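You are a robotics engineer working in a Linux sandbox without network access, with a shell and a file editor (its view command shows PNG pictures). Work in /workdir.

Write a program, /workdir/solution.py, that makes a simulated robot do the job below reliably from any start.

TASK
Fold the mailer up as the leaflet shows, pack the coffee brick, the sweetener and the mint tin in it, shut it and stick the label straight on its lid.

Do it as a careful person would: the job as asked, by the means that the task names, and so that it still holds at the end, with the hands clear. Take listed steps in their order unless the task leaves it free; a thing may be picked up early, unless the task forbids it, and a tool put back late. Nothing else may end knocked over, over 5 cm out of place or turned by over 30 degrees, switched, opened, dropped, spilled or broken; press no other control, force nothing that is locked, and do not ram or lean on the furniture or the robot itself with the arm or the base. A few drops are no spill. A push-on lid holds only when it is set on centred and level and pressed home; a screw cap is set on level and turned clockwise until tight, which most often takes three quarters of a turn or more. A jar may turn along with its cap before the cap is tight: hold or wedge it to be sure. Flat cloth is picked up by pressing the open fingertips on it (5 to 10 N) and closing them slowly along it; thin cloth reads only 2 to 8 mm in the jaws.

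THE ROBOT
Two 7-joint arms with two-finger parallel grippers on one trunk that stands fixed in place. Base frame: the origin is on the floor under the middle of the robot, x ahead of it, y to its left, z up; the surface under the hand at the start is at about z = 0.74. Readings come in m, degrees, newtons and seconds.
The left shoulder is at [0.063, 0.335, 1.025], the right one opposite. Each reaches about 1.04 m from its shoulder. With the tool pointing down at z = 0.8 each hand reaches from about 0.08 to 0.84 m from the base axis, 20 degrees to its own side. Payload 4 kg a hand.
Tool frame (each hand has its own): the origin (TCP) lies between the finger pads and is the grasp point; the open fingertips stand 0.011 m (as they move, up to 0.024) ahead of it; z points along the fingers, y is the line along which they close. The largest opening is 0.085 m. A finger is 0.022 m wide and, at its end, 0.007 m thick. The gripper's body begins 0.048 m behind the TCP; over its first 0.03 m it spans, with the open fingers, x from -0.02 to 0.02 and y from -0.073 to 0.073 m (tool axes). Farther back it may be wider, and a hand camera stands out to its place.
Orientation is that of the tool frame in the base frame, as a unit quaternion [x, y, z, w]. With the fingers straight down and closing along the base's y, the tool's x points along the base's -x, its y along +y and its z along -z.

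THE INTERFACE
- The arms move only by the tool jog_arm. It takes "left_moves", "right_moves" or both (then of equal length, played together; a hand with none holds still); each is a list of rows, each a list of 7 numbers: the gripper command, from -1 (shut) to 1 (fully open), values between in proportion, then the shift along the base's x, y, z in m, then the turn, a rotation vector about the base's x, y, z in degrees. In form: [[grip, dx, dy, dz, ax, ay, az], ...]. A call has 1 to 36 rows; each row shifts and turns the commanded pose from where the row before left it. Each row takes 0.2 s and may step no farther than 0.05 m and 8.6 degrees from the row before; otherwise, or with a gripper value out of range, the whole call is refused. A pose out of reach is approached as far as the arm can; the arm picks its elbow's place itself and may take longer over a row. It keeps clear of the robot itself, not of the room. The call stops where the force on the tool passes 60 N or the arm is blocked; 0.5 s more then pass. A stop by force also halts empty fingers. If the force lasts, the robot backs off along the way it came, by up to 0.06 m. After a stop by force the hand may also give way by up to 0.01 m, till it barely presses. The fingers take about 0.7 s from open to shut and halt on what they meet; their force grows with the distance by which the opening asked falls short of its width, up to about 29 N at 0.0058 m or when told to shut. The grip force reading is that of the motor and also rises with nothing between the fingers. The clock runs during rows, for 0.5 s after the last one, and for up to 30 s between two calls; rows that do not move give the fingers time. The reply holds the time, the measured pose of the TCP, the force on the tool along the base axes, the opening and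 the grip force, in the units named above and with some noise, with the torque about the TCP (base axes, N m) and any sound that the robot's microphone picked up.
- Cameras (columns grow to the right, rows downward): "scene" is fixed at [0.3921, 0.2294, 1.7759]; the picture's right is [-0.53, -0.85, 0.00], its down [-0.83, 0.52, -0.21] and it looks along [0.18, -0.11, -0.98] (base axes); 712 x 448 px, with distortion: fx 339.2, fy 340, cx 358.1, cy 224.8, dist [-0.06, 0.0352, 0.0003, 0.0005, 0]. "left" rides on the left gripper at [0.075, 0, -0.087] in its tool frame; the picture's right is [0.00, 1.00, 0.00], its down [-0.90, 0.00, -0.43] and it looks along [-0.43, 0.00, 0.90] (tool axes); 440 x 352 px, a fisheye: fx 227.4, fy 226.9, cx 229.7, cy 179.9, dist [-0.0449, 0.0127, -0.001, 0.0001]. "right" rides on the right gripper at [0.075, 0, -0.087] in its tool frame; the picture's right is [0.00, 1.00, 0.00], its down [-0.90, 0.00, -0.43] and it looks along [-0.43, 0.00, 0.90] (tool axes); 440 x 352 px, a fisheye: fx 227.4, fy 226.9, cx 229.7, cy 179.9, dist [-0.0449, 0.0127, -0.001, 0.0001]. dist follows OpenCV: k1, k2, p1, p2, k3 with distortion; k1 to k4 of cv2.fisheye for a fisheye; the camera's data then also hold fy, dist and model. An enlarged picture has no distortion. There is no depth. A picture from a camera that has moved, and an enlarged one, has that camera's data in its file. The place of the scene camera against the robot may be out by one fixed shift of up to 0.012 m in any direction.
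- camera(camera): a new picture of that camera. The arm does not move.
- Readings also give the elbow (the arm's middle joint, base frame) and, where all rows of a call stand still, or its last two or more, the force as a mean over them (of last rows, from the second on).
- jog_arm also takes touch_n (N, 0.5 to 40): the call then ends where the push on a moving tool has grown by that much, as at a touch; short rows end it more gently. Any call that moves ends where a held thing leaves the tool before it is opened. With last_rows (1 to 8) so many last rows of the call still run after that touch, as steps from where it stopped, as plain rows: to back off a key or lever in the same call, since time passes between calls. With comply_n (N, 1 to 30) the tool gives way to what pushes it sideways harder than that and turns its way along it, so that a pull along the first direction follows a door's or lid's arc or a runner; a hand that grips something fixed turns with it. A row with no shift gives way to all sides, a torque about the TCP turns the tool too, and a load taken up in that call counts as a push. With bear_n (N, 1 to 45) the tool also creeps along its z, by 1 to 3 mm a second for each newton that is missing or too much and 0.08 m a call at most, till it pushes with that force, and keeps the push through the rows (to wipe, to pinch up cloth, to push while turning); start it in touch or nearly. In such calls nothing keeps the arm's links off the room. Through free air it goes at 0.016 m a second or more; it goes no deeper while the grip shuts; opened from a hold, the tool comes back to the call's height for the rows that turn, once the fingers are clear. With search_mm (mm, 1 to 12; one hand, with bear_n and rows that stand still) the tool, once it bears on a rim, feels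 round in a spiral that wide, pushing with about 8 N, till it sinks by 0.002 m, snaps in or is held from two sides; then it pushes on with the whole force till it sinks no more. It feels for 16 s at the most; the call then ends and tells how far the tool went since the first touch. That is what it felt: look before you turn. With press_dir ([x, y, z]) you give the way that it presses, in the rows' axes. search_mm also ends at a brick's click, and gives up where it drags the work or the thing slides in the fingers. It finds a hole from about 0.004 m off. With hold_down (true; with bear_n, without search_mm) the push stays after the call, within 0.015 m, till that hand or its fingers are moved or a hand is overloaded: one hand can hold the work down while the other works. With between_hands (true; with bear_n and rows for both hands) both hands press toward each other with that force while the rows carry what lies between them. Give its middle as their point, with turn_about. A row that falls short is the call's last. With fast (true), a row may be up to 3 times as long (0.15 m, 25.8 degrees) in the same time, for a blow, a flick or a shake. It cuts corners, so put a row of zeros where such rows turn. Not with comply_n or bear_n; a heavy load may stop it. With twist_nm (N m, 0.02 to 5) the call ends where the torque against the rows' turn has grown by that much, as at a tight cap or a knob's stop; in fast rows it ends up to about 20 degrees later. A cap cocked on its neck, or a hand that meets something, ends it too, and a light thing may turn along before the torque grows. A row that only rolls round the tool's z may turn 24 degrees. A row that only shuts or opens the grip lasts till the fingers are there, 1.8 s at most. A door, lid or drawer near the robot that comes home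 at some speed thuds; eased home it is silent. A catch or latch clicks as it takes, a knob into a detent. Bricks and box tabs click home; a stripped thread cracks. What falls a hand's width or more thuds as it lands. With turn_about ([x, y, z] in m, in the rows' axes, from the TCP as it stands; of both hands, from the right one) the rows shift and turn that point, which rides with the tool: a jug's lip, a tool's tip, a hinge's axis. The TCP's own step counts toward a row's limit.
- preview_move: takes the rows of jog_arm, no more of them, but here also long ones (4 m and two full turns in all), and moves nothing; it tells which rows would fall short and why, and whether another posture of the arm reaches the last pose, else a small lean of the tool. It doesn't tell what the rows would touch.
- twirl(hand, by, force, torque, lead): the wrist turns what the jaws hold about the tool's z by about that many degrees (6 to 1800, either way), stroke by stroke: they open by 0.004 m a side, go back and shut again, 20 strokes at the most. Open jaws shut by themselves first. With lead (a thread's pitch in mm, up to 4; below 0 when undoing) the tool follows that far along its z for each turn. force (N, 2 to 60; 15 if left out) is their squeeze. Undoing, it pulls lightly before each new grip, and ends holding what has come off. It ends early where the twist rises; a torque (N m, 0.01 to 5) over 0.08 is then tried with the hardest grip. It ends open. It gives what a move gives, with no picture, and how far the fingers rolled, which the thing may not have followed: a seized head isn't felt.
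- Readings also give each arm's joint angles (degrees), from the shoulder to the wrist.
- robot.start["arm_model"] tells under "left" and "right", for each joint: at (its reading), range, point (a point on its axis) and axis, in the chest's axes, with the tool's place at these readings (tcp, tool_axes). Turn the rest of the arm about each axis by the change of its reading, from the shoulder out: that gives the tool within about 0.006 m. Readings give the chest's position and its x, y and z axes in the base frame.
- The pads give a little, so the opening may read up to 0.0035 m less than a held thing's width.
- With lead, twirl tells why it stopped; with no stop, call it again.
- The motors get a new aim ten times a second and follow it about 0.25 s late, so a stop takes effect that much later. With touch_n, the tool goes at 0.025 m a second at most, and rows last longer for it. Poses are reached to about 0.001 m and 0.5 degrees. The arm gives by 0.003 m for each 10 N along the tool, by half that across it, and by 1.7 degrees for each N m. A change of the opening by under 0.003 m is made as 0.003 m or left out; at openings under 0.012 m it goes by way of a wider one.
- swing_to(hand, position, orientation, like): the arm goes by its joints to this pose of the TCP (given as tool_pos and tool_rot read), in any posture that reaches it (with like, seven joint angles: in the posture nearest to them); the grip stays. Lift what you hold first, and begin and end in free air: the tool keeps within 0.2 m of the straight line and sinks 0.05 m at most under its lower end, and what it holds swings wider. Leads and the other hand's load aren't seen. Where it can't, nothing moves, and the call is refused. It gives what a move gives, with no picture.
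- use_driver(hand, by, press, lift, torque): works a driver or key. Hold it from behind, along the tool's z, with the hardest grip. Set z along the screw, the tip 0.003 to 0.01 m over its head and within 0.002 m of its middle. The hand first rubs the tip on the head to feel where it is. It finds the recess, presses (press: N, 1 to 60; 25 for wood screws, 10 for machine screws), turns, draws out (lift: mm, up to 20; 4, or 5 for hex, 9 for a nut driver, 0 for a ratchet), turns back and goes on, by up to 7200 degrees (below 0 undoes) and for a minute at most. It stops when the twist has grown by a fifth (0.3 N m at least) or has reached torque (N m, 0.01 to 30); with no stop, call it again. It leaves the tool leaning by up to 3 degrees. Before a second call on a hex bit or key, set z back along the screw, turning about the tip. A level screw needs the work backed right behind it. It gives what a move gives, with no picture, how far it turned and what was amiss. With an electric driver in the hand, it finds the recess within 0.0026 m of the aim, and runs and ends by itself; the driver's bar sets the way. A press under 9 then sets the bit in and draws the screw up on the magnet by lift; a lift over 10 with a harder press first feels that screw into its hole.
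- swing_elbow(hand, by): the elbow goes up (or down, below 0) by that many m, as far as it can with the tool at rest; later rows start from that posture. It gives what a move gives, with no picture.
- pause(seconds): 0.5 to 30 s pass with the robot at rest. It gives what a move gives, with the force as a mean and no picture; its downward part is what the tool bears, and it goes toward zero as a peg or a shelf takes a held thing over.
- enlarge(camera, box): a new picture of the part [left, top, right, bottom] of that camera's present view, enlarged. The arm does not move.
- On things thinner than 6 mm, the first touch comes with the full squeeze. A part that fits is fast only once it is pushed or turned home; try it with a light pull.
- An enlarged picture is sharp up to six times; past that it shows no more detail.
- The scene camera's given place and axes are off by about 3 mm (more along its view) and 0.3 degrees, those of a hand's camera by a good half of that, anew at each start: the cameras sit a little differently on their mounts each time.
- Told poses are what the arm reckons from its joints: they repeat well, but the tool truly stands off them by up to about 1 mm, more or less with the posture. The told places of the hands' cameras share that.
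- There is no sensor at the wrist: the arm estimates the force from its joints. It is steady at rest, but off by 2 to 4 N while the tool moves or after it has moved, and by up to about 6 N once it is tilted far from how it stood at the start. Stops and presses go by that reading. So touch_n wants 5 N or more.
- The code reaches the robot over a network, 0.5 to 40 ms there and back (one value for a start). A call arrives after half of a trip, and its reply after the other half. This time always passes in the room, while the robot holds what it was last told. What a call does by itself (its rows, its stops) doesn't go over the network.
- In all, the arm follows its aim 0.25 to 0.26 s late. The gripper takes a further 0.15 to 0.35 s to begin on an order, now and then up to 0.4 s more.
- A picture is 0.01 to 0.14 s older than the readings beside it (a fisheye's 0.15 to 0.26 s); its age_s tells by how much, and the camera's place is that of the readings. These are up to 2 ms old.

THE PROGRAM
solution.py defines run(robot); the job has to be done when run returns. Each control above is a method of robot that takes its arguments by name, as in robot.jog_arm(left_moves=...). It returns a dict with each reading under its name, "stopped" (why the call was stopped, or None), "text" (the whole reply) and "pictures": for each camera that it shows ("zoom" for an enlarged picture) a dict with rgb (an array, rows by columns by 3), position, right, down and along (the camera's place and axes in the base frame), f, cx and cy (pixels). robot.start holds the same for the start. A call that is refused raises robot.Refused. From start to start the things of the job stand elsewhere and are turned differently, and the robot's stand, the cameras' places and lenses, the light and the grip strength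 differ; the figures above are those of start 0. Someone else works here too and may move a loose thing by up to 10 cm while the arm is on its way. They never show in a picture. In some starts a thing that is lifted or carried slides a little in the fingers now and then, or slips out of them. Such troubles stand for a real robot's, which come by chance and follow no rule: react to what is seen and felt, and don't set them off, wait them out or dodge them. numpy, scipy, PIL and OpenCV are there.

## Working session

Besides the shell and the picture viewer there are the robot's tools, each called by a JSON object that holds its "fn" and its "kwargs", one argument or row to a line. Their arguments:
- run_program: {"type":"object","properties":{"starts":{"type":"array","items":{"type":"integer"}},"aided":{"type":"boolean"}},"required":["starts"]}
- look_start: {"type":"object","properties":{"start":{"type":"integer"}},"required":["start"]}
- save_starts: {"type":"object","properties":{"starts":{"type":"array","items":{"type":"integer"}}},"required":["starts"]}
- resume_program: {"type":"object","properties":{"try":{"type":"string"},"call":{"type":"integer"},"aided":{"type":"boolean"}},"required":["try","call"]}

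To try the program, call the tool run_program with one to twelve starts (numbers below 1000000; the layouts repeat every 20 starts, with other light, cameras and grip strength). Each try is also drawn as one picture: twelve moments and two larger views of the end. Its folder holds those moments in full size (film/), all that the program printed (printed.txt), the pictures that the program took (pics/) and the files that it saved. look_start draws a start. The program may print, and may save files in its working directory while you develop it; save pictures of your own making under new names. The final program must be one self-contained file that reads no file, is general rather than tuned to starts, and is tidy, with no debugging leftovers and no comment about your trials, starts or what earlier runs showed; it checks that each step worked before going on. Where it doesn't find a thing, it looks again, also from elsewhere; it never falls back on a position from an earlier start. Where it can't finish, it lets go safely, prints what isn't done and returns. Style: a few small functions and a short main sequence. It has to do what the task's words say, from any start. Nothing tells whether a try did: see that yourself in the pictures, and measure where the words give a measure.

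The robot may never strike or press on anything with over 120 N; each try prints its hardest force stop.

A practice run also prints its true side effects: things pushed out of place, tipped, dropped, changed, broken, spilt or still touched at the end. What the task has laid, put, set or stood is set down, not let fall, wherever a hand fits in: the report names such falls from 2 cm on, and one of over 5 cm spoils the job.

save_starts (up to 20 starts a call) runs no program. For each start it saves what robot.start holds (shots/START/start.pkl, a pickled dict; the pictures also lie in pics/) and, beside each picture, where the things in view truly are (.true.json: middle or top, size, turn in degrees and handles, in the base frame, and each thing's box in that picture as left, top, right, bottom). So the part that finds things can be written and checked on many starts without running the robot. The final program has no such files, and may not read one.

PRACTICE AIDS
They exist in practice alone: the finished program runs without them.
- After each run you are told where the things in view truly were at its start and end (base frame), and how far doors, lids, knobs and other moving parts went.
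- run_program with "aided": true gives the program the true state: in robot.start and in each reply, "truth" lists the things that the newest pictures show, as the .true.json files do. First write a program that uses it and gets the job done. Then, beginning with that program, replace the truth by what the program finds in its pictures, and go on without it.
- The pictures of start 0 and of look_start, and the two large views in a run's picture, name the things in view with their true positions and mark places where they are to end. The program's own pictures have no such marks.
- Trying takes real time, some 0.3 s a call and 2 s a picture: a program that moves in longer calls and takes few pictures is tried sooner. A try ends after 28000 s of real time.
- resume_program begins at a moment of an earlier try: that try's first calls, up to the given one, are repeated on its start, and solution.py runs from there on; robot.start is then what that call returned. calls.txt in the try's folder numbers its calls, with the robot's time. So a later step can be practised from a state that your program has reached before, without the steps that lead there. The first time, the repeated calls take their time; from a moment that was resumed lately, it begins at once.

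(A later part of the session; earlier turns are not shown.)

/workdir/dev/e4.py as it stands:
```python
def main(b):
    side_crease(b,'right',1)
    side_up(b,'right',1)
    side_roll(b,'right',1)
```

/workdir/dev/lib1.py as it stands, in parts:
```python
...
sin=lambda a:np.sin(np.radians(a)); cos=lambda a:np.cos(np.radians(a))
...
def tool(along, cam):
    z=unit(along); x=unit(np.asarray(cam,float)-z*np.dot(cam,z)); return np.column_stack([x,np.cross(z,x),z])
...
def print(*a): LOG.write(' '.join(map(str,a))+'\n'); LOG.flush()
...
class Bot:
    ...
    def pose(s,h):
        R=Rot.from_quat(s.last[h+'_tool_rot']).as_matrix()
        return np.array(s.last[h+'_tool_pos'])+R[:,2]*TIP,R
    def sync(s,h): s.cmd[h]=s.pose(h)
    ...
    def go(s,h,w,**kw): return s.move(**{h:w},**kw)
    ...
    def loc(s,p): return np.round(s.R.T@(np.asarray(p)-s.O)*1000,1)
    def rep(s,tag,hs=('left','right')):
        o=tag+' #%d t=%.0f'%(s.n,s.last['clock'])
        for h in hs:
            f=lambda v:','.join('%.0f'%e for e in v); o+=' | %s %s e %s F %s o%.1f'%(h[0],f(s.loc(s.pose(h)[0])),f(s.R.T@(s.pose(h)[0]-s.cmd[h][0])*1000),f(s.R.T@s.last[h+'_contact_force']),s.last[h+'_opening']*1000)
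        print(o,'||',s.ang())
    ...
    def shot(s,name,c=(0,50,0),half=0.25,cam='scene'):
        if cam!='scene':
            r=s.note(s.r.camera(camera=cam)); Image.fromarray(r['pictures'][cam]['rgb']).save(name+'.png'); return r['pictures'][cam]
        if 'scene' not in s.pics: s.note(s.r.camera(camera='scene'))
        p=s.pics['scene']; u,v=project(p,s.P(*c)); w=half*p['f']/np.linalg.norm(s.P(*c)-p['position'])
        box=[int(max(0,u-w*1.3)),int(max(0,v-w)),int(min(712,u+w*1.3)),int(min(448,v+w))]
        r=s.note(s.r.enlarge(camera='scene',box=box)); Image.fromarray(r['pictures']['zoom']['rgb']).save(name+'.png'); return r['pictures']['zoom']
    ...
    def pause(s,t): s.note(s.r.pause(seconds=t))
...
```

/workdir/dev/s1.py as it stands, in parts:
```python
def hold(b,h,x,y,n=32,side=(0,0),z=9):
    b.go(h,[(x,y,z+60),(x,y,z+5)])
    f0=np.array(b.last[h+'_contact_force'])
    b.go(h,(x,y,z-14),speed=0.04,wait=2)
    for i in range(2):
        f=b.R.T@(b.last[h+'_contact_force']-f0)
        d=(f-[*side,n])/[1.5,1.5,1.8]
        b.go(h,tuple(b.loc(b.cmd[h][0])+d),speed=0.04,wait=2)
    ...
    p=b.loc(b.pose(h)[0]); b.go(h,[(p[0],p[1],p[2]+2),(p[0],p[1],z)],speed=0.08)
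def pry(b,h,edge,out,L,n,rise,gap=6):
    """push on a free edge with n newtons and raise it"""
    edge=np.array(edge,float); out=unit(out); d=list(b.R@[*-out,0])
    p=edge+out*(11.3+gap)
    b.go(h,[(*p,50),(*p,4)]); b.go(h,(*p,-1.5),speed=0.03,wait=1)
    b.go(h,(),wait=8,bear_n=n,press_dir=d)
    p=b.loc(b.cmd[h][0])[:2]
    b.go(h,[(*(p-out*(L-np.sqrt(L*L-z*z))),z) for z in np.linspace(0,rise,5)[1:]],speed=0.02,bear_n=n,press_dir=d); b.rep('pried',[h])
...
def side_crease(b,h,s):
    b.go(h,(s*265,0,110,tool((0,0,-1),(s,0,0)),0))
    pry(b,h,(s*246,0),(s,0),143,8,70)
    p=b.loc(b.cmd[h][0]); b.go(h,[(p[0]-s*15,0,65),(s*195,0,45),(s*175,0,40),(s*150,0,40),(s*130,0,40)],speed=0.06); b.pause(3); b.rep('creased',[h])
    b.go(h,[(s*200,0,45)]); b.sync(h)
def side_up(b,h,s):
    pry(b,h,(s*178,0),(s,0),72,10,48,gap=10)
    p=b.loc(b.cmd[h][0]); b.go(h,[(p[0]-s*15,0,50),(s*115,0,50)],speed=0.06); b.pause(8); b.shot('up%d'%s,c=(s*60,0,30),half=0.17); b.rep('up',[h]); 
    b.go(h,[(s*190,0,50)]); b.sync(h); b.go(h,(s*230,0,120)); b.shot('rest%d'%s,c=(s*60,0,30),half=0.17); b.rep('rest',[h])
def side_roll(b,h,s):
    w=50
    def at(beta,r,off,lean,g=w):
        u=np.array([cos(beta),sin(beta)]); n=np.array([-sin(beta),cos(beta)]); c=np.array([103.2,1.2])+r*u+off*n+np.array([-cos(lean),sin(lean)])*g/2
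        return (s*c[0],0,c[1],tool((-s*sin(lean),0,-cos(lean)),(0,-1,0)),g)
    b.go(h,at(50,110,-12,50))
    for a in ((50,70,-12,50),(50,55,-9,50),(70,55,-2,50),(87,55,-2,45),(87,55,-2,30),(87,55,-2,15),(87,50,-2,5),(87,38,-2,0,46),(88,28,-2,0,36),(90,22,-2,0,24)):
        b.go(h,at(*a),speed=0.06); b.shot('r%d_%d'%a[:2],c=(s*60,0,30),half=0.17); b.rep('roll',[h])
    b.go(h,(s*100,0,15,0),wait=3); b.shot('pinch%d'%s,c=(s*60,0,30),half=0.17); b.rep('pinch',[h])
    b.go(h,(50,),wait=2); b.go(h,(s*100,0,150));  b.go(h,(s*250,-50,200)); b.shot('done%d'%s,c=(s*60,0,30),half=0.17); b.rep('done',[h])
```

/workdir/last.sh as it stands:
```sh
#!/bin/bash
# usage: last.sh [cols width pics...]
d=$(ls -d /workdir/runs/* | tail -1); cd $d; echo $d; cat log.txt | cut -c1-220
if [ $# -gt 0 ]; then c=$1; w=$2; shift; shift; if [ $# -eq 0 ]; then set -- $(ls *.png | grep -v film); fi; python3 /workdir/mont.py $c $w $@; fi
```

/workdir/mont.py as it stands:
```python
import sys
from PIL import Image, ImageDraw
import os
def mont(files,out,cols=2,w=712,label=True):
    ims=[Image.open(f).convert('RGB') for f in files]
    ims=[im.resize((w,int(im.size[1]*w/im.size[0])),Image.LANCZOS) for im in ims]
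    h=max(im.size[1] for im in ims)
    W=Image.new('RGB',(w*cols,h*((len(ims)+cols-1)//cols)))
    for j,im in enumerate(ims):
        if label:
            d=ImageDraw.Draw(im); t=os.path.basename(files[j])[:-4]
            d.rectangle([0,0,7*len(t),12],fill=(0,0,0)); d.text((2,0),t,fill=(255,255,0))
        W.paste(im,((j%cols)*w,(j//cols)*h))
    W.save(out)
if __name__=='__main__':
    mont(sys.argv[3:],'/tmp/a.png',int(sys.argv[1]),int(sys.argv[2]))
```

{"fn": "resume_program", "kwargs": {
  "try": "032_start2",
  "call": 100,
  "aided": true
}}

```text
start 2: the program ran to its end; ended at 263 s after 12 calls; force stops 1, the hardest at 65 N; side effects: parcel is still touched; parcel right inner is still touched; picture: runs/033_start2/film.png
truly, at the start (base frame, m): mailer middle [0.445, -0.063, 0.741], turned -80.0 degrees; coffee brick middle [0.381, 0.233, 0.751], turned -73.0 degrees; mailer inside top [0.449, -0.063, 0.743], turned -80.0 degrees; sweetener middle [0.478, 0.256, 0.75], turned 18.0 degrees; mint tin middle [0.58, 0.189, 0.75], turned -108.0 degrees; label middle [0.611, -0.319, 0.815], turned -100.0 degrees; mailer right outer wall middle [0.469, -0.199, 0.741], turned to 0.0 degrees (shut 90.0, open 0.0); mailer right wall top middle [0.476, -0.236, 0.741], turned to 0.0 degrees (shut 90.0, open 0.0); mailer right back ear middle [0.566, -0.174, 0.741], turned to 0.0 degrees (shut 90.0, open 0.0); mailer right inner wall middle [0.483, -0.273, 0.741], turned to 0.0 degrees (shut 90.0, open 0.0); mailer right front ear middle [0.37, -0.209, 0.741], turned to -0.0 degrees (shut 90.0, open 0.0); label feeder middle [0.646, -0.325, 0.777], turned -100.0 degrees; mailer left back ear middle [0.52, 0.082, 0.741], turned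 to 0.0 degrees (shut 90.0, open 0.0); mailer left inner wall middle [0.407, 0.146, 0.741], turned to 0.0 degrees (shut 90.0, open 0.0); mailer back wall middle [0.544, -0.045, 0.741], turned to -0.0 degrees (shut 90.0, open 0.0); mailer left lid wing middle [0.622, 0.089, 0.741], turned to 0.0 degrees (shut 90.0, open 0.0)
truly, at the end (base frame, m): mailer middle [0.448, -0.043, 0.741], turned -84.0 degrees; coffee brick middle [0.38, 0.244, 0.751], turned -76.0 degrees; mailer inside top [0.452, -0.043, 0.743], turned -84.0 degrees; sweetener middle [0.478, 0.256, 0.75], turned 18.0 degrees; mint tin middle [0.58, 0.189, 0.75], turned -108.0 degrees; label middle [0.611, -0.319, 0.815], turned -100.0 degrees; mailer right inner wall middle [0.468, -0.228, 0.776], turned to 69.4 degrees (shut 90.0, open 0.0); mailer right wall top middle [0.467, -0.218, 0.742], turned to 9.6 degrees (shut 90.0, open 0.0); mailer right outer wall middle [0.463, -0.181, 0.742], turned to 0.0 degrees (shut 90.0, open 0.0); mailer front wall middle [0.378, -0.051, 0.776], turned to 83.5 degrees (shut 90.0, open 0.0); mailer back wall middle [0.516, -0.036, 0.776], turned to 86.2 degrees (shut 90.0, open 0.0); mailer left outer wall middle [0.433, 0.094, 0.742], turned to 0.2 degrees (shut 90.0, open 0.0); mailer right back ear middle [0.502, -0.151, 0.776], turned to 64.1 degrees (shut 90.0, open 0.0); mailer right front ear middle [0.418, -0.155, 0.778], turned to 74.5 degrees (shut 90.0, open 0.0); mailer left front ear middle [0.351, 0.074, 0.773], turned to -26.4 degrees (shut 90.0, open 0.0); mailer left back ear middle [0.511, 0.093, 0.774], turned to -17.2 degrees (shut 90.0, open 0.0)
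truly, parts that move: mailer right outer wall turns from 90 (shut) to 0 (open) degrees: 0 at the start, 0 to 12.7 on the way, 0 at the end; mailer right wall top turns from 90 (shut) to 0 (open) degrees: 0 at the start, -2.8 to 30.1 on the way, 9.6 at the end; mailer right back ear turns from 90 (shut) to 0 (open) degrees: 0 at the start, -39.4 to 110.9 on the way, 64.1 at the end; mailer right inner wall turns from 90 (shut) to 0 (open) degrees: 0 at the start, 0 to 120.7 on the way, 69.4 at the end; mailer right front ear turns from 90 (shut) to 0 (open) degrees: -0 at the start, -50.8 to 128 on the way, 74.5 at the end; mailer left back ear turns from 90 (shut) to 0 (open) degrees: 0 at the start, -39.4 to 0.1 on the way, -17.2 at the end; mailer left inner wall turns from 90 (shut) to 0 (open) degrees: 0 at the start, 0 to 5.1 on the way, 0.6 at the end; mailer back wall turns from 90 (shut) to 0 (open) degrees: -0 at the start, -0.1 to 151 on the way, 86.2 at the end
```

```bash
cd /workdir; ./last.sh 2 600 pinch1.png done1.png
```

```text
/workdir/runs/033_start2
pried #5 t=253 | r 235,0,68 e 0,0,0 F 4,-1,2 o0.0 || [0. 0.] -84.0 0 bw=86 fw=84 lbe=-17 lfe=-26 rbe=64 riw=14 row=13 rwt=19
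creased #7 t=260 | r 128,-1,40 e -2,-1,-0 F 2,-0,2 o0.0 || [0. 0.] -84.0 0 bw=86 fw=84 lfe=-26 rbe=74 rfe=74 riw=121 rwt=30
   STOP stopped in row 2 (right hand): the force on the tool passed its limit at 65 N (the reading
HALT #10 t=263 | l -38,-2,10 e 1,0,1 F -1,-1,6 o0.0 | r 206,1,26 e 0,0,0 F 1,-0,1 o0.0 || [0. 0.] -84.0 0 bw=86 fw=84 lbe=-17 lfe=-26 rbe=64 rfe=74 riw=69 rwt=9Traceback (most recent call last):
  File "/workdir/mont.py", line 16, in <module>
    mont(sys.argv[3:],'/tmp/a.png',int(sys.argv[1]),int(sys.argv[2]))
    ~~~~^^^^^^^^^^^^^^^^^^^^^^^^^^^^^^^^^^^^^^^^^^^^^^^^^^^^^^^^^^^^^
  File "/workdir/mont.py", line 5, in mont
    ims=[Image.open(f).convert('RGB') for f in files]
         ~~~~~~~~~~^^^
    fp = builtins.open(filename, "rb")
FileNotFoundError: [Errno 2] No such file or directory: 'pinch1.png'
```

View /tmp/a.png

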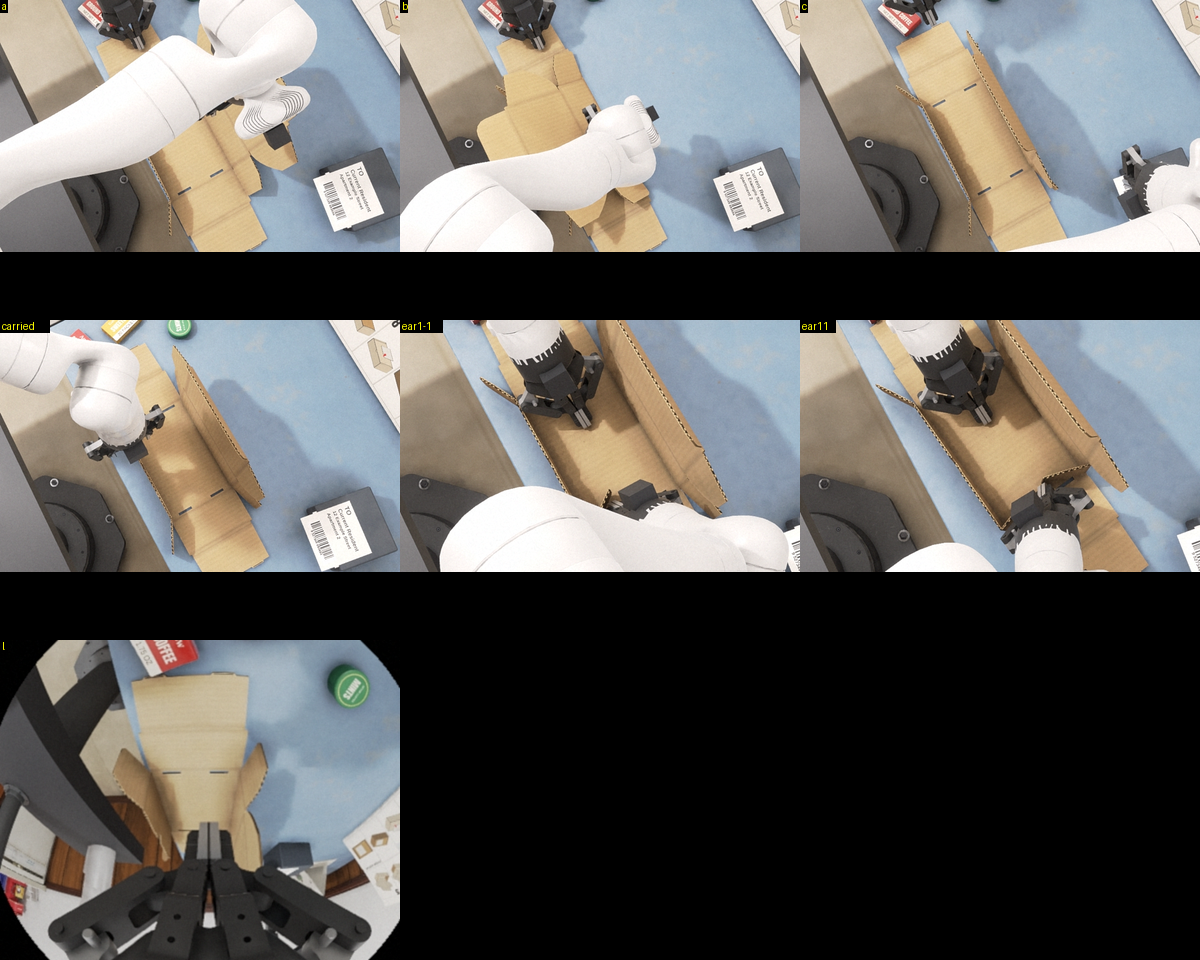

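```bash
cd /workdir; python3 - <<'EOF'
s=open('dev/s1.py').read()
s=s.replace("""    b.go(h,[(s*200,0,45)]); b.sync(h)
""","""    b.go(h,[(s*200,0,45),(s*235,0,45)]); b.sync(h)
""").replace("""    pry(b,h,(s*178,0),(s,0),72,10,48,gap=10)""","""    pry(b,h,(s*180,0),(s,0),74,10,48,far=35)""").replace("rise,gap=6):","rise,gap=6,far=0):").replace("b.go(h,[(*p,50),(*p,4)])","b.go(h,[(*(p+out*far),50),(*(p+out*far),6),(*p,4)])")
open('dev/s1.py','w').write(s)
EOF
sed -i 's/^if \[ \$# -gt 0 \]; then c/rm -f \/tmp\/a.png; if [ $# -gt 0 ]; then c/; s/python3 \/workdir\/mont.py $c $w $@/python3 \/workdir\/mont.py $c $w $(ls $@ halt.png 2>\/dev\/null | uniq)/' last.sh
cat dev/lib1.py dev/s1.py dev/e4.py > solution.py
```

```text
(no output)
```

{"fn": "resume_program", "kwargs": {
  "try": "032_start2",
  "call": 100,
  "aided": true
}}

```text
start 2: the program ran to its end; ended at 308 s after 46 calls; force stops 0; side effects: parcel is still touched; picture: runs/034_start2/film.png
truly, at the start (base frame, m): mailer middle [0.445, -0.063, 0.741], turned -80.0 degrees; coffee brick middle [0.381, 0.233, 0.751], turned -73.0 degrees; mailer inside top [0.449, -0.063, 0.743], turned -80.0 degrees; sweetener middle [0.478, 0.256, 0.75], turned 18.0 degrees; mint tin middle [0.58, 0.189, 0.75], turned -108.0 degrees; label middle [0.611, -0.319, 0.815], turned -100.0 degrees; mailer right outer wall middle [0.469, -0.199, 0.741], turned to 0.0 degrees (shut 90.0, open 0.0); mailer right wall top middle [0.476, -0.236, 0.741], turned to 0.0 degrees (shut 90.0, open 0.0); mailer right back ear middle [0.566, -0.174, 0.741], turned to 0.0 degrees (shut 90.0, open 0.0); mailer right inner wall middle [0.483, -0.273, 0.741], turned to 0.0 degrees (shut 90.0, open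 0.0); mailer right front ear middle [0.37, -0.209, 0.741], turned to -0.0 degrees (shut 90.0, open 0.0); label feeder middle [0.646, -0.325, 0.777], turned -100.0 degrees; mailer left back ear middle [0.52, 0.082, 0.741], turned to 0.0 degrees (shut 90.0, open 0.0); mailer left inner wall middle [0.407, 0.146, 0.741], turned to 0.0 degrees (shut 90.0, open 0.0); mailer back wall middle [0.544, -0.045, 0.741], turned to -0.0 degrees (shut 90.0, open 0.0); mailer left lid wing middle [0.622, 0.089, 0.741], turned to 0.0 degrees (shut 90.0, open 0.0)
truly, at the end (base frame, m): mailer middle [0.447, -0.044, 0.741], turned -84.0 degrees; coffee brick middle [0.38, 0.244, 0.751], turned -76.0 degrees; mailer inside top [0.451, -0.044, 0.743], turned -84.0 degrees; sweetener middle [0.478, 0.256, 0.75], turned 18.0 degrees; mint tin middle [0.58, 0.189, 0.75], turned -108.0 degrees; label middle [0.611, -0.319, 0.815], turned -100.0 degrees; mailer front wall middle [0.376, -0.052, 0.775], turned to 80.5 degrees (shut 90.0, open 0.0); mailer left outer wall middle [0.432, 0.093, 0.742], turned to 0.2 degrees (shut 90.0, open 0.0); mailer back wall middle [0.518, -0.037, 0.776], turned to 82.2 degrees (shut 90.0, open 0.0); mailer left front ear middle [0.349, 0.073, 0.772], turned to -26.4 degrees (shut 90.0, open 0.0); mailer left back ear middle [0.513, 0.092, 0.773], turned to -17.2 degrees (shut 90.0, open 0.0); mailer left wall top middle [0.428, 0.13, 0.742], turned to -0.6 degrees (shut 90.0, open 0.0); mailer lid middle [0.531, -0.035, 0.874], turned to 0.4 degrees (shut 90.0, open 0.0); mailer left lid wing middle [0.518, 0.082, 0.875], turned to 0.3 degrees (shut 90.0, open 0.0); mailer left inner wall middle [0.424, 0.168, 0.742], turned to 0.5 degrees (shut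 90.0, open 0.0); mailer right front ear middle [0.414, -0.162, 0.779], turned to 63.4 degrees (shut 90.0, open 0.0)
truly, parts that move: mailer right outer wall turns from 90 (shut) to 0 (open) degrees: 0 at the start, 0 to 0.6 on the way, 0 at the end; mailer right wall top turns from 90 (shut) to 0 (open) degrees: 0 at the start, 0 to 0.9 on the way, 0.9 at the end; mailer right back ear turns from 90 (shut) to 0 (open) degrees: 0 at the start, 0 to 64.1 on the way, 64 at the end; mailer right inner wall turns from 90 (shut) to 0 (open) degrees: 0 at the start, -1.6 to 0 on the way, -0.3 at the end; mailer right front ear turns from 90 (shut) to 0 (open) degrees: -0 at the start, -0 to 84.4 on the way, 63.4 at the end; mailer left back ear turns from 90 (shut) to 0 (open) degrees: 0 at the start, -17.2 to 0 on the way, -17.2 at the end; mailer left inner wall turns from 90 (shut) to 0 (open) degrees: 0 at the start, 0 to 0.5 on the way, 0.5 at the end; mailer back wall turns from 90 (shut) to 0 (open) degrees: -0 at the start, -0 to 87.8 on the way, 82.2 at the end
```

```bash
cd /workdir; ./last.sh 2 600 pinch1.png done1.png
```

```text
/workdir/runs/034_start2
pried #5 t=254 | r 232,-0,68 e 0,0,0 F 1,-0,0 o0.0 || [0. 0.] -84.0 0 bw=87 fw=84 lbe=-17 lfe=-26 rbe=64 riw=-2
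creased #7 t=260 | r 131,-0,39 e 1,-0,-1 F 1,0,1 o0.0 || [0. 0.] -84.0 0 bw=87 fw=84 lfe=-26 rbe=64 rfe=74 riw=-2
pried #12 t=270 | r 120,1,44 e 0,0,0 F 1,-0,-0 o0.0 || [0. 0.] -84.0 0 bw=82 fw=83 lbe=-17 lfe=-26 rbe=64 rfe=80
up #16 t=279 | r 115,-1,50 e 0,-1,-0 F 1,-1,-1 o0.0 || [ 1.  -0.1] -84.0 0 bw=82 fw=82 lbe=-17 lfe=-26 rbe=64 rfe=84
rest #19 t=282 | r 231,-0,120 e 1,-0,0 F -0,0,-0 o0.0 || [ 1.  -0.1] -84.0 0 bw=82 fw=82 lbe=-17 lfe=-26
roll #22 t=287 | r 141,0,66 e 0,0,-1 F -0,2,1 o50.0 || [ 0.9 -1.1] -84.0 0 bw=82 fw=82 lfe=-26 rbe=64 rfe=74
roll #24 t=289 | r 130,0,56 e 0,0,-1 F 0,1,2 o50.0 || [ 0.9 -1.1] -84.0 0 bw=82 fw=82 lfe=-26 rbe=64 rfe=74
roll #26 t=290 | r 108,0,71 e 1,0,-0 F -1,1,2 o50.4 || [ 0.9 -1.1] -84.0 0 bw=82 fw=82 lbe=-17 lfe=-26 rbe=64 rfe=74
roll #28 t=292 | r 91,0,74 e 0,0,0 F 0,1,1 o50.4 || [ 0.9 -1.1] -84.0 0 bw=82 fw=82 lbe=-17 lfe=-26 rbe=64 rfe=74
roll #30 t=293 | r 88,0,68 e 2,0,-0 F 0,0,1 o50.4 || [ 0.9 -1.1] -84.0 0 bw=82 fw=82 lbe=-17 lfe=-26 rbe=64 rfe=74
roll #32 t=294 | r 84,1,62 e 1,1,-0 F -1,-1,-0 o50.4 || [ 0.9 -1.1] -84.0 0 bw=82 fw=82 lbe=-17 lfe=-26 rbe=64 rfe=74
roll #34 t=296 | r 84,0,54 e 1,1,0 F 1,-1,1 o50.4 || [ 0.9 -1.1] -84.0 0 bw=82 fw=82 lbe=-17 lfe=-26 rbe=64 rfe=74
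roll #36 t=297 | r 85,0,39 e 1,0,-0 F 1,-1,0 o46.0 || [ 0.9 -1.1] -84.0 0 bw=82 fw=82 lbe=-17 lfe=-26 rbe=64 rfe=74
roll #38 t=299 | r 89,1,29 e 1,1,-0 F -1,-1,0 o36.0 || [ 0.9 -1.1] -84.0 0 bw=82 fw=82 lbe=-17 lfe=-26 rbe=64 rfe=74
roll #40 t=300 | r 94,-0,23 e 1,-0,-0 F -1,-0,0 o24.0 || [ 0.9 -1.1] -84.0 0 bw=82 fw=82 lbe=-17 lfe=-26 rbe=64 rfe=71
pinch #42 t=302 | r 101,0,15 e 1,0,-0 F -0,-1,1 o0.0 || [ 0.9 -1.1] -84.0 0 bw=82 fw=82 lbe=-17 lfe=-26 rbe=64 rfe=70
done #46 t=308 | r 251,-51,200 e 1,-1,-0 F 0,-1,-0 o50.4 || [ 0.9 -1.1] -84.0 0 bw=82 fw=80 lbe=-17 lfe=-26 rfe=63
```

View /tmp/a.png

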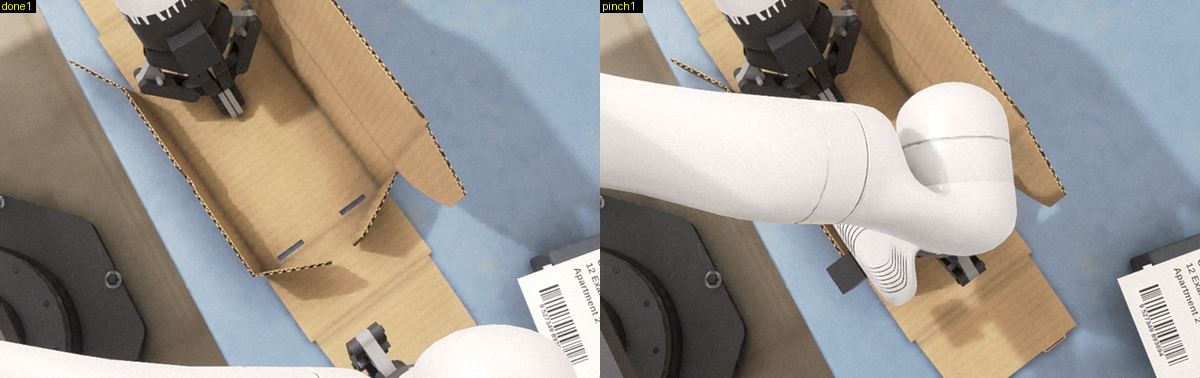

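```bash
cd /workdir; cat > dev/e4.py <<'EOF'
def main(b):
    h='right'; s=1; d=list(b.R@[-1,0,0])
    b.go(h,(s*265,0,110,tool((0,0,-1),(s,0,0)),0))
    for n,zc,sp in ((8,-1.5,0.02),(12,-1.5,0.02),(8,-1.5,0.01),(8,-3,0.02),(5,-1.5,0.02)):
        o='n %s z %s sp %s:'%(n,zc,sp)
        for y in (0,3,-3,6,-6):
            b.go(h,[(264,y,15),(264,y,4)]); b.go(h,(264,y,zc),speed=0.03,wait=1)
            b.go(h,(),wait=8,bear_n=n,press_dir=d); p=b.loc(b.pose(h)[0]); f=b.R.T@b.last[h+'_contact_force']
            b.go(h,(p[0]-0.5,p[1],14),speed=sp,bear_n=n,press_dir=d); q=b.loc(b.pose(h)[0]); g=b.R.T@b.last[h+'_contact_force']
            o+=' | %.1f %.1f F%.0f,%.0f > %.1f %.1f F%.0f'%(p[0],p[2],f[0],f[2],q[0],q[2],g[0])
            b.go(h,(q[0]+25,q[1],q[2]),wait=1); b.sync(h)
        print(o); b.shot('x'); b.rep('',[])
EOF
cat dev/lib1.py dev/s1.py dev/e4.py > solution.py
```

```text
(no output)
```

{"fn": "resume_program", "kwargs": {
  "try": "032_start2",
  "call": 100,
  "aided": true
}}

```text
start 2: the program ran to its end; ended at 411 s after 132 calls; force stops 0; side effects: parcel is still touched; picture: runs/035_start2/film.png
truly, at the start (base frame, m): mailer middle [0.445, -0.063, 0.741], turned -80.0 degrees; coffee brick middle [0.381, 0.233, 0.751], turned -73.0 degrees; mailer inside top [0.449, -0.063, 0.743], turned -80.0 degrees; sweetener middle [0.478, 0.256, 0.75], turned 18.0 degrees; mint tin middle [0.58, 0.189, 0.75], turned -108.0 degrees; label middle [0.611, -0.319, 0.815], turned -100.0 degrees; mailer right outer wall middle [0.469, -0.199, 0.741], turned to 0.0 degrees (shut 90.0, open 0.0); mailer right wall top middle [0.476, -0.236, 0.741], turned to 0.0 degrees (shut 90.0, open 0.0); mailer right back ear middle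 [0.566, -0.174, 0.741], turned to 0.0 degrees (shut 90.0, open 0.0); mailer right inner wall middle [0.483, -0.273, 0.741], turned to 0.0 degrees (shut 90.0, open 0.0); mailer right front ear middle [0.37, -0.209, 0.741], turned to -0.0 degrees (shut 90.0, open 0.0); label feeder middle [0.646, -0.325, 0.777], turned -100.0 degrees; mailer left back ear middle [0.52, 0.082, 0.741], turned to 0.0 degrees (shut 90.0, open 0.0); mailer left inner wall middle [0.407, 0.146, 0.741], turned to 0.0 degrees (shut 90.0, open 0.0); mailer back wall middle [0.544, -0.045, 0.741], turned to -0.0 degrees (shut 90.0, open 0.0); mailer left lid wing middle [0.622, 0.089, 0.741], turned to 0.0 degrees (shut 90.0, open 0.0)
truly, at the end (base frame, m): mailer middle [0.447, -0.045, 0.741], turned -84.0 degrees; coffee brick middle [0.38, 0.244, 0.751], turned -76.0 degrees; mailer inside top [0.451, -0.045, 0.743], turned -84.0 degrees; sweetener middle [0.478, 0.256, 0.75], turned 18.0 degrees; mint tin middle [0.58, 0.189, 0.75], turned -108.0 degrees; label middle [0.611, -0.319, 0.815], turned -100.0 degrees; mailer right inner wall middle [0.47, -0.257, 0.743], turned to 1.1 degrees (shut 90.0, open 0.0); mailer front wall middle [0.377, -0.053, 0.776], turned to 83.4 degrees (shut 90.0, open 0.0); mailer back wall middle [0.514, -0.038, 0.776], turned to 87.7 degrees (shut 90.0, open 0.0); mailer left outer wall middle [0.432, 0.092, 0.742], turned to 0.1 degrees (shut 90.0, open 0.0); mailer right wall top middle [0.466, -0.22, 0.742], turned to 1.0 degrees (shut 90.0, open 0.0); mailer left back ear middle [0.509, 0.091, 0.774], turned to -17.1 degrees (shut 90.0, open 0.0); mailer left front ear middle [0.35, 0.072, 0.773], turned to -26.3 degrees (shut 90.0, open 0.0); mailer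 left wall top middle [0.427, 0.13, 0.742], turned to -0.6 degrees (shut 90.0, open 0.0); mailer lid middle [0.518, -0.037, 0.875], turned to 0.4 degrees (shut 90.0, open 0.0); mailer right outer wall middle [0.462, -0.182, 0.741], turned to 0.0 degrees (shut 90.0, open 0.0)
truly, parts that move: mailer right outer wall turns from 90 (shut) to 0 (open) degrees: 0 at the start, 0 to 3.5 on the way, 0 at the end; mailer right wall top turns from 90 (shut) to 0 (open) degrees: 0 at the start, 0 to 5.6 on the way, 1 at the end; mailer right back ear turns from 90 (shut) to 0 (open) degrees: 0 at the start, 0 to 0 on the way, 0 at the end; mailer right inner wall turns from 90 (shut) to 0 (open) degrees: 0 at the start, 0 to 5.6 on the way, 1.1 at the end; mailer right front ear turns from 90 (shut) to 0 (open) degrees: -0 at the start, -0 to 74.5 on the way, 74.5 at the end; mailer left back ear turns from 90 (shut) to 0 (open) degrees: 0 at the start, -17.2 to 0 on the way, -17.1 at the end; mailer left inner wall turns from 90 (shut) to 0 (open) degrees: 0 at the start, 0 to 0 on the way, 0 at the end; mailer back wall turns from 90 (shut) to 0 (open) degrees: -0 at the start, -0 to 87.8 on the way, 87.7 at the end
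```

```bash
cd /workdir; ./last.sh
```

```text
/workdir/runs/035_start2
n 8 z -1.5 sp 0.02: | 256.7 0.7 F8,7 > 256.4 11.1 F6 | 257.0 0.5 F8,4 > 256.1 12.3 F7 | 257.0 0.5 F8,5 > 256.4 11.5 F7 | 257.2 0.6 F7,8 > 256.4 11.3 F8 | 257.5 0.5 F7,5 > 256.7 12.2 F8
 #28 t=277 || [0. 0.] -84.0 0 bw=88 fw=84 lbe=-17 lfe=-26
n 12 z -1.5 sp 0.02: | 257.4 0.6 F12,5 > 256.4 12.1 F11 | 257.6 0.8 F11,6 > 257.1 11.1 F10 | 257.9 0.9 F12,5 > 256.5 11.5 F11 | 257.5 0.6 F12,5 > 256.5 11.5 F11 | 257.5 0.8 F12,4 > 256.7 11.8 F11
 #54 t=309 || [ 0.9 -1.1] -84.0 0 bw=88 fw=83 lbe=-17 lfe=-26
n 8 z -1.5 sp 0.01: | 257.7 0.5 F8,6 > 257.0 12.0 F7 | 258.0 0.7 F8,6 > 257.2 11.3 F9 | 257.9 0.7 F8,5 > 257.5 11.5 F7 | 258.0 0.7 F8,4 > 257.2 12.0 F7 | 258.3 0.5 F9,5 > 257.5 11.5 F8
 #80 t=345 || [ 0.9 -1.1] -84.0 0 bw=88 fw=83 lbe=-17 lfe=-26
n 8 z -3 sp 0.02: | 258.2 0.7 F7,8 > 257.8 10.5 F7 | 258.5 0.6 F6,8 > 257.9 10.6 F7 | 258.5 0.5 F7,10 > 257.9 10.9 F6 | 258.5 0.6 F8,9 > 258.0 10.2 F7 | 258.7 0.6 F8,6 > 258.0 10.4 F6
 #106 t=378 || [ 1.9 -1.2] -84.0 0 bw=88 fw=83 lbe=-17 lfe=-26
n 5 z -1.5 sp 0.02: | 260.8 0.6 F4,7 > 258.2 10.9 F4 | 258.9 0.5 F5,5 > 258.3 11.7 F4 | 259.1 0.5 F5,5 > 258.2 12.1 F3 | 259.1 0.7 F4,5 > 258.4 11.5 F6 | 259.2 0.6 F5,6 > 258.5 11.4 F4
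 #132 t=411 || [ 1.9 -1.2] -84.0 0 bw=88 fw=83 lbe=-17 lfe=-26
```

```bash
cd /workdir; python3 - <<'EOF'
s=open('dev/s1.py').read()
s=s.replace("b.go(h,(*p,-1.5),speed=0.03,wait=1)\n    b.go(h,(),wait=8,","b.go(h,[(*p,-1.0),(*(p-out*(gap+4)),-1.0)],speed=0.03,wait=1)\n    b.go(h,(),wait=5,")
s=s.replace("pry(b,h,(s*246,0),(s,0),143,8,70)","pry(b,h,(s*246,-8),(s,0),143,10,70)").replace("(p[0]-s*15,0,65),(s*195,0,45),(s*175,0,40),(s*150,0,40),(s*130,0,40)]","(p[0]-s*15,-10,65),(s*195,-20,45),(s*175,-20,40),(s*150,-20,40),(s*135,-20,40)]").replace("[(s*200,0,45),(s*235,0,45)]","[(s*200,-20,45),(s*235,-20,45)]")
s=s.replace("pry(b,h,(s*180,0),","pry(b,h,(s*180,-18),").replace("[(p[0]-s*15,0,50),(s*115,0,50)]","[(p[0]-s*15,-18,50),(s*116,-18,50)]").replace("[(s*190,0,50)]","[(s*190,-18,50)]").replace("b.go(h,(s*230,0,120)); b.shot('rest","b.go(h,(s*230,-18,120)); b.shot('rest")
s=s.replace("return (s*c[0],0,c[1],tool((-s*sin(lean),0,-cos(lean)),(0,-1,0)),g)","return (s*c[0],-12,c[1],tool((-s*sin(lean),0,-cos(lean)),(0,-1,0)),g)").replace("(s*100,0,15,0)","(s*100,-12,15,0)").replace("(s*100,0,150)","(s*100,-12,150)")
open('dev/s1.py','w').write(s)
EOF
cat > dev/e4.py <<'EOF'
def main(b):
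    side_crease(b,'right',1)
    side_up(b,'right',1)
    side_roll(b,'right',1)
EOF
cat dev/lib1.py dev/s1.py dev/e4.py > solution.py
```

```text
(no output)
```

{"fn": "resume_program", "kwargs": {
  "try": "032_start2",
  "call": 100,
  "aided": true
}}

```text
start 2: the program ran to its end; ended at 310 s after 46 calls; force stops 0; side effects: parcel is still touched; picture: runs/036_start2/film.png
truly, at the start (base frame, m): mailer middle [0.445, -0.063, 0.741], turned -80.0 degrees; coffee brick middle [0.381, 0.233, 0.751], turned -73.0 degrees; mailer inside top [0.449, -0.063, 0.743], turned -80.0 degrees; sweetener middle [0.478, 0.256, 0.75], turned 18.0 degrees; mint tin middle [0.58, 0.189, 0.75], turned -108.0 degrees; label middle [0.611, -0.319, 0.815], turned -100.0 degrees; mailer right outer wall middle [0.469, -0.199, 0.741], turned to 0.0 degrees (shut 90.0, open 0.0); mailer right wall top middle [0.476, -0.236, 0.741], turned to 0.0 degrees (shut 90.0, open 0.0); mailer right back ear middle [0.566, -0.174, 0.741], turned to 0.0 degrees (shut 90.0, open 0.0); mailer right inner wall middle [0.483, -0.273, 0.741], turned to 0.0 degrees (shut 90.0, open 0.0); mailer right front ear middle [0.37, -0.209, 0.741], turned to -0.0 degrees (shut 90.0, open 0.0); label feeder middle [0.646, -0.325, 0.777], turned -100.0 degrees; mailer left back ear middle [0.52, 0.082, 0.741], turned to 0.0 degrees (shut 90.0, open 0.0); mailer left inner wall middle [0.407, 0.146, 0.741], turned to 0.0 degrees (shut 90.0, open 0.0); mailer back wall middle [0.544, -0.045, 0.741], turned to -0.0 degrees (shut 90.0, open 0.0); mailer left lid wing middle [0.622, 0.089, 0.741], turned to 0.0 degrees (shut 90.0, open 0.0)
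truly, at the end (base frame, m): mailer middle [0.447, -0.044, 0.741], turned -84.0 degrees; coffee brick middle [0.38, 0.244, 0.751], turned -76.0 degrees; mailer inside top [0.451, -0.044, 0.743], turned -84.0 degrees; sweetener middle [0.478, 0.256, 0.75], turned 18.0 degrees; mint tin middle [0.58, 0.189, 0.75], turned -108.0 degrees; label middle [0.611, -0.319, 0.815], turned -100.0 degrees; mailer front wall middle [0.378, -0.052, 0.776], turned to 83.9 degrees (shut 90.0, open 0.0); mailer back wall middle [0.515, -0.037, 0.776], turned to 87.8 degrees (shut 90.0, open 0.0); mailer left outer wall middle [0.432, 0.093, 0.742], turned to 0.2 degrees (shut 90.0, open 0.0); mailer left front ear middle [0.351, 0.073, 0.773], turned to -26.3 degrees (shut 90.0, open 0.0); mailer left back ear middle [0.51, 0.092, 0.774], turned to -17.2 degrees (shut 90.0, open 0.0); mailer left wall top middle [0.428, 0.131, 0.742], turned to -0.6 degrees (shut 90.0, open 0.0); mailer lid middle [0.518, -0.037, 0.875], turned to 0.4 degrees (shut 90.0, open 0.0); mailer left lid wing middle [0.505, 0.081, 0.876], turned to 0.3 degrees (shut 90.0, open 0.0); mailer left inner wall middle [0.424, 0.168, 0.742], turned to 0.5 degrees (shut 90.0, open 0.0); mailer right front ear middle [0.418, -0.156, 0.778], turned to 74.5 degrees (shut 90.0, open 0.0)
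truly, parts that move: mailer right outer wall turns from 90 (shut) to 0 (open) degrees: 0 at the start, 0 to 0 on the way, 0 at the end; mailer right wall top turns from 90 (shut) to 0 (open) degrees: 0 at the start, 0 to 6.4 on the way, 5.7 at the end; mailer right back ear turns from 90 (shut) to 0 (open) degrees: 0 at the start, 0 to 64.1 on the way, 64 at the end; mailer right inner wall turns from 90 (shut) to 0 (open) degrees: 0 at the start, -1.8 to 0 on the way, -0 at the end; mailer right front ear turns from 90 (shut) to 0 (open) degrees: -0 at the start, -0 to 90.2 on the way, 74.5 at the end; mailer left back ear turns from 90 (shut) to 0 (open) degrees: 0 at the start, -17.2 to 0 on the way, -17.2 at the end; mailer left inner wall turns from 90 (shut) to 0 (open) degrees: 0 at the start, 0 to 0.5 on the way, 0.5 at the end; mailer back wall turns from 90 (shut) to 0 (open) degrees: -0 at the start, -0 to 87.8 on the way, 87.8 at the end
```

```bash
cd /workdir; ./last.sh 2 600 pinch1.png done1.png
```

```text
/workdir/runs/036_start2
pried #5 t=253 | r 227,-8,68 e 0,0,0 F 0,-1,1 o0.0 || [0. 0.] -84.0 0 bw=88 fw=84 lbe=-17 lfe=-26 rfe=74 rwt=6
creased #7 t=260 | r 135,-20,39 e -0,-0,-1 F 1,-1,0 o0.0 || [0. 0.] -84.0 0 bw=88 fw=84 lbe=-17 lfe=-26 rbe=64 rfe=74 rwt=6
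pried #12 t=270 | r 126,-18,44 e 0,0,0 F 1,-0,-1 o0.0 || [0. 0.] -84.0 0 bw=88 fw=84 lbe=-17 lfe=-26 rbe=64 rfe=77 rwt=6
up #16 t=279 | r 115,-18,50 e -1,0,0 F 0,-1,0 o0.0 || [ 1.  -0.1] -84.0 0 bw=88 fw=83 lbe=-17 lfe=-26 rbe=64 rfe=88 rwt=6
rest #19 t=282 | r 230,-18,120 e -0,-0,0 F -0,-1,1 o0.0 || [ 1.  -0.1] -84.0 0 bw=88 fw=83 lbe=-17 lfe=-26
roll #22 t=287 | r 140,-12,67 e -1,-0,0 F 0,1,1 o50.0 || [ 1.  -0.1] -84.0 0 bw=88 fw=83 lbe=-17 rbe=64 rfe=74 rwt=6
roll #24 t=288 | r 129,-12,57 e -1,-0,1 F 0,2,2 o50.0 || [ 1.  -0.1] -84.0 0 bw=88 fw=83 lbe=-17 rbe=64 rfe=74 rwt=6
roll #26 t=291 | r 108,-12,72 e 0,0,0 F 1,1,0 o50.4 || [ 1.  -0.1] -84.0 0 bw=88 fw=83 lbe=-17 lfe=-26 rbe=64 rfe=74 rwt=6
roll #28 t=292 | r 90,-12,74 e 0,0,1 F 1,1,0 o50.4 || [ 0.9 -1.1] -84.0 0 bw=88 fw=83 lbe=-17 lfe=-26 rbe=64 rfe=82 rwt=6
roll #30 t=293 | r 86,-11,69 e -0,1,0 F 1,-1,0 o50.4 || [ 0.9 -1.1] -84.0 0 bw=88 fw=83 lbe=-17 lfe=-26 rbe=64 rfe=83 rwt=6
roll #32 t=295 | r 84,-12,62 e -0,-0,-0 F 1,0,1 o50.4 || [ 0.9 -1.1] -84.0 0 bw=88 fw=82 lbe=-17 lfe=-26 rbe=64 rfe=83 rwt=6
roll #34 t=297 | r 82,-13,52 e -1,-1,-1 F 1,-1,0 o50.4 || [ 0.9 -1.1] -84.0 0 bw=88 fw=83 lbe=-17 lfe=-26 rbe=64 rfe=85 rwt=6
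roll #36 t=298 | r 84,-12,39 e -0,-0,0 F 1,0,2 o46.4 || [ 0.9 -1.1] -84.0 0 bw=88 fw=83 lbe=-17 lfe=-26 rbe=64 rfe=85 rwt=6
roll #38 t=300 | r 88,-12,29 e -1,-0,-0 F -0,0,1 o36.4 || [ 0.9 -1.1] -84.0 0 bw=88 fw=84 lbe=-17 lfe=-26 rbe=64 rfe=86 rwt=6
roll #40 t=302 | r 93,-13,23 e 0,-1,-0 F -1,0,1 o24.4 || [ 0.9 -1.1] -84.0 0 bw=88 fw=84 lbe=-17 lfe=-26 rbe=64 rfe=87 rwt=6
pinch #42 t=304 | r 100,-13,14 e 0,-1,-1 F 2,-1,1 o3.2 || [ 0.9 -1.1] -84.0 0 bw=88 fw=84 lbe=-17 lfe=-26 rbe=64 rfe=90 rwt=6
done #46 t=310 | r 250,-51,199 e 0,-1,-1 F -0,-0,-0 o50.0 || [ 0.9 -1.1] -84.0 0 bw=88 fw=84 lbe=-17 lfe=-26 rfe=74
```

View /tmp/a.png

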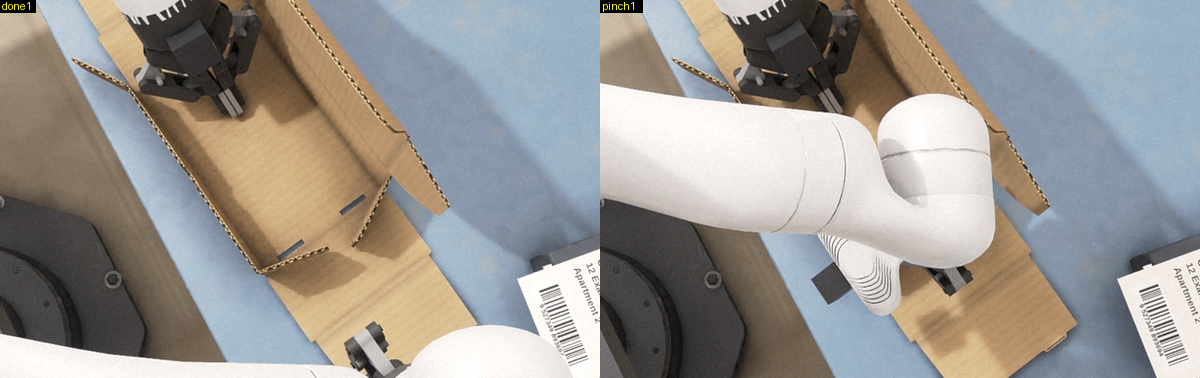

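```bash
cd /workdir; python3 - <<'EOF'
s=open('dev/s1.py').read()
s=s.replace("pry(b,h,(s*246,-8),(s,0),143,10,70)","pry(b,h,(s*246,-8),(s,0),74,10,46)").replace("(p[0]-s*15,-10,65),(s*195,-20,45),","(p[0]-s*15,-10,46),(s*195,-20,45),")
s=s.replace("b.pause(3); b.rep('creased',[h])","b.pause(3); b.rep('creased',[h]); b.shot('cr'); assert b.T['mailer %s inner wall'%h]['now']+b.T['mailer %s wall top'%h]['now']>60")
open('dev/s1.py','w').write(s)
EOF
cat dev/lib1.py dev/s1.py dev/e4.py > solution.py
```

```text
(no output)
```

{"fn": "resume_program", "kwargs": {
  "try": "032_start2",
  "call": 100,
  "aided": true
}}

```text
start 2: the program ran to its end; ended at 308 s after 47 calls; force stops 0; side effects: parcel is still touched; picture: runs/037_start2/film.png
truly, at the start (base frame, m): mailer middle [0.445, -0.063, 0.741], turned -80.0 degrees; coffee brick middle [0.381, 0.233, 0.751], turned -73.0 degrees; mailer inside top [0.449, -0.063, 0.743], turned -80.0 degrees; sweetener middle [0.478, 0.256, 0.75], turned 18.0 degrees; mint tin middle [0.58, 0.189, 0.75], turned -108.0 degrees; label middle [0.611, -0.319, 0.815], turned -100.0 degrees; mailer right outer wall middle [0.469, -0.199, 0.741], turned to 0.0 degrees (shut 90.0, open 0.0); mailer right wall top middle [0.476, -0.236, 0.741], turned to 0.0 degrees (shut 90.0, open 0.0); mailer right back ear middle [0.566, -0.174, 0.741], turned to 0.0 degrees (shut 90.0, open 0.0); mailer right inner wall middle [0.483, -0.273, 0.741], turned to 0.0 degrees (shut 90.0, open 0.0); mailer right front ear middle [0.37, -0.209, 0.741], turned to -0.0 degrees (shut 90.0, open 0.0); label feeder middle [0.646, -0.325, 0.777], turned -100.0 degrees; mailer left back ear middle [0.52, 0.082,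 0.741], turned to 0.0 degrees (shut 90.0, open 0.0); mailer left inner wall middle [0.407, 0.146, 0.741], turned to 0.0 degrees (shut 90.0, open 0.0); mailer back wall middle [0.544, -0.045, 0.741], turned to -0.0 degrees (shut 90.0, open 0.0); mailer left lid wing middle [0.622, 0.089, 0.741], turned to 0.0 degrees (shut 90.0, open 0.0)
truly, at the end (base frame, m): mailer middle [0.447, -0.044, 0.741], turned -84.0 degrees; coffee brick middle [0.38, 0.244, 0.751], turned -76.0 degrees; mailer inside top [0.451, -0.044, 0.743], turned -84.0 degrees; sweetener middle [0.478, 0.256, 0.75], turned 18.0 degrees; mint tin middle [0.58, 0.189, 0.75], turned -108.0 degrees; label middle [0.611, -0.319, 0.815], turned -100.0 degrees; mailer front wall middle [0.376, -0.052, 0.775], turned to 80.6 degrees (shut 90.0, open 0.0); mailer left outer wall middle [0.433, 0.093, 0.742], turned to 0.1 degrees (shut 90.0, open 0.0); mailer back wall middle [0.519, -0.037, 0.776], turned to 80.2 degrees (shut 90.0, open 0.0); mailer left front ear middle [0.349, 0.073, 0.772], turned to -26.1 degrees (shut 90.0, open 0.0); mailer left back ear middle [0.514, 0.092, 0.773], turned to -17.1 degrees (shut 90.0, open 0.0); mailer left wall top middle [0.429, 0.131, 0.742], turned to -0.6 degrees (shut 90.0, open 0.0); mailer lid middle [0.536, -0.035, 0.874], turned to 0.1 degrees (shut 90.0, open 0.0); mailer left lid wing middle [0.523, 0.083, 0.875], turned to 0.3 degrees (shut 90.0, open 0.0); mailer right front ear middle [0.416, -0.154, 0.779], turned to 79.2 degrees (shut 90.0, open 0.0); mailer left inner wall middle [0.425, 0.168, 0.742], turned to 0.5 degrees (shut 90.0, open 0.0)
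truly, parts that move: mailer right outer wall turns from 90 (shut) to 0 (open) degrees: 0 at the start, 0 to 92 on the way, 89.1 at the end; mailer right wall top turns from 90 (shut) to 0 (open) degrees: 0 at the start, 0 to 36.8 on the way, 17.9 at the end; mailer right back ear turns from 90 (shut) to 0 (open) degrees: 0 at the start, 0 to 97.3 on the way, 89.4 at the end; mailer right inner wall turns from 90 (shut) to 0 (open) degrees: 0 at the start, 0 to 138.8 on the way, 80.5 at the end; mailer right front ear turns from 90 (shut) to 0 (open) degrees: -0 at the start, -0 to 100.1 on the way, 79.2 at the end; mailer left back ear turns from 90 (shut) to 0 (open) degrees: 0 at the start, -17.2 to 0 on the way, -17.1 at the end; mailer left inner wall turns from 90 (shut) to 0 (open) degrees: 0 at the start, 0 to 0.5 on the way, 0.5 at the end; mailer back wall turns from 90 (shut) to 0 (open) degrees: -0 at the start, -0 to 88.1 on the way, 80.2 at the end
```

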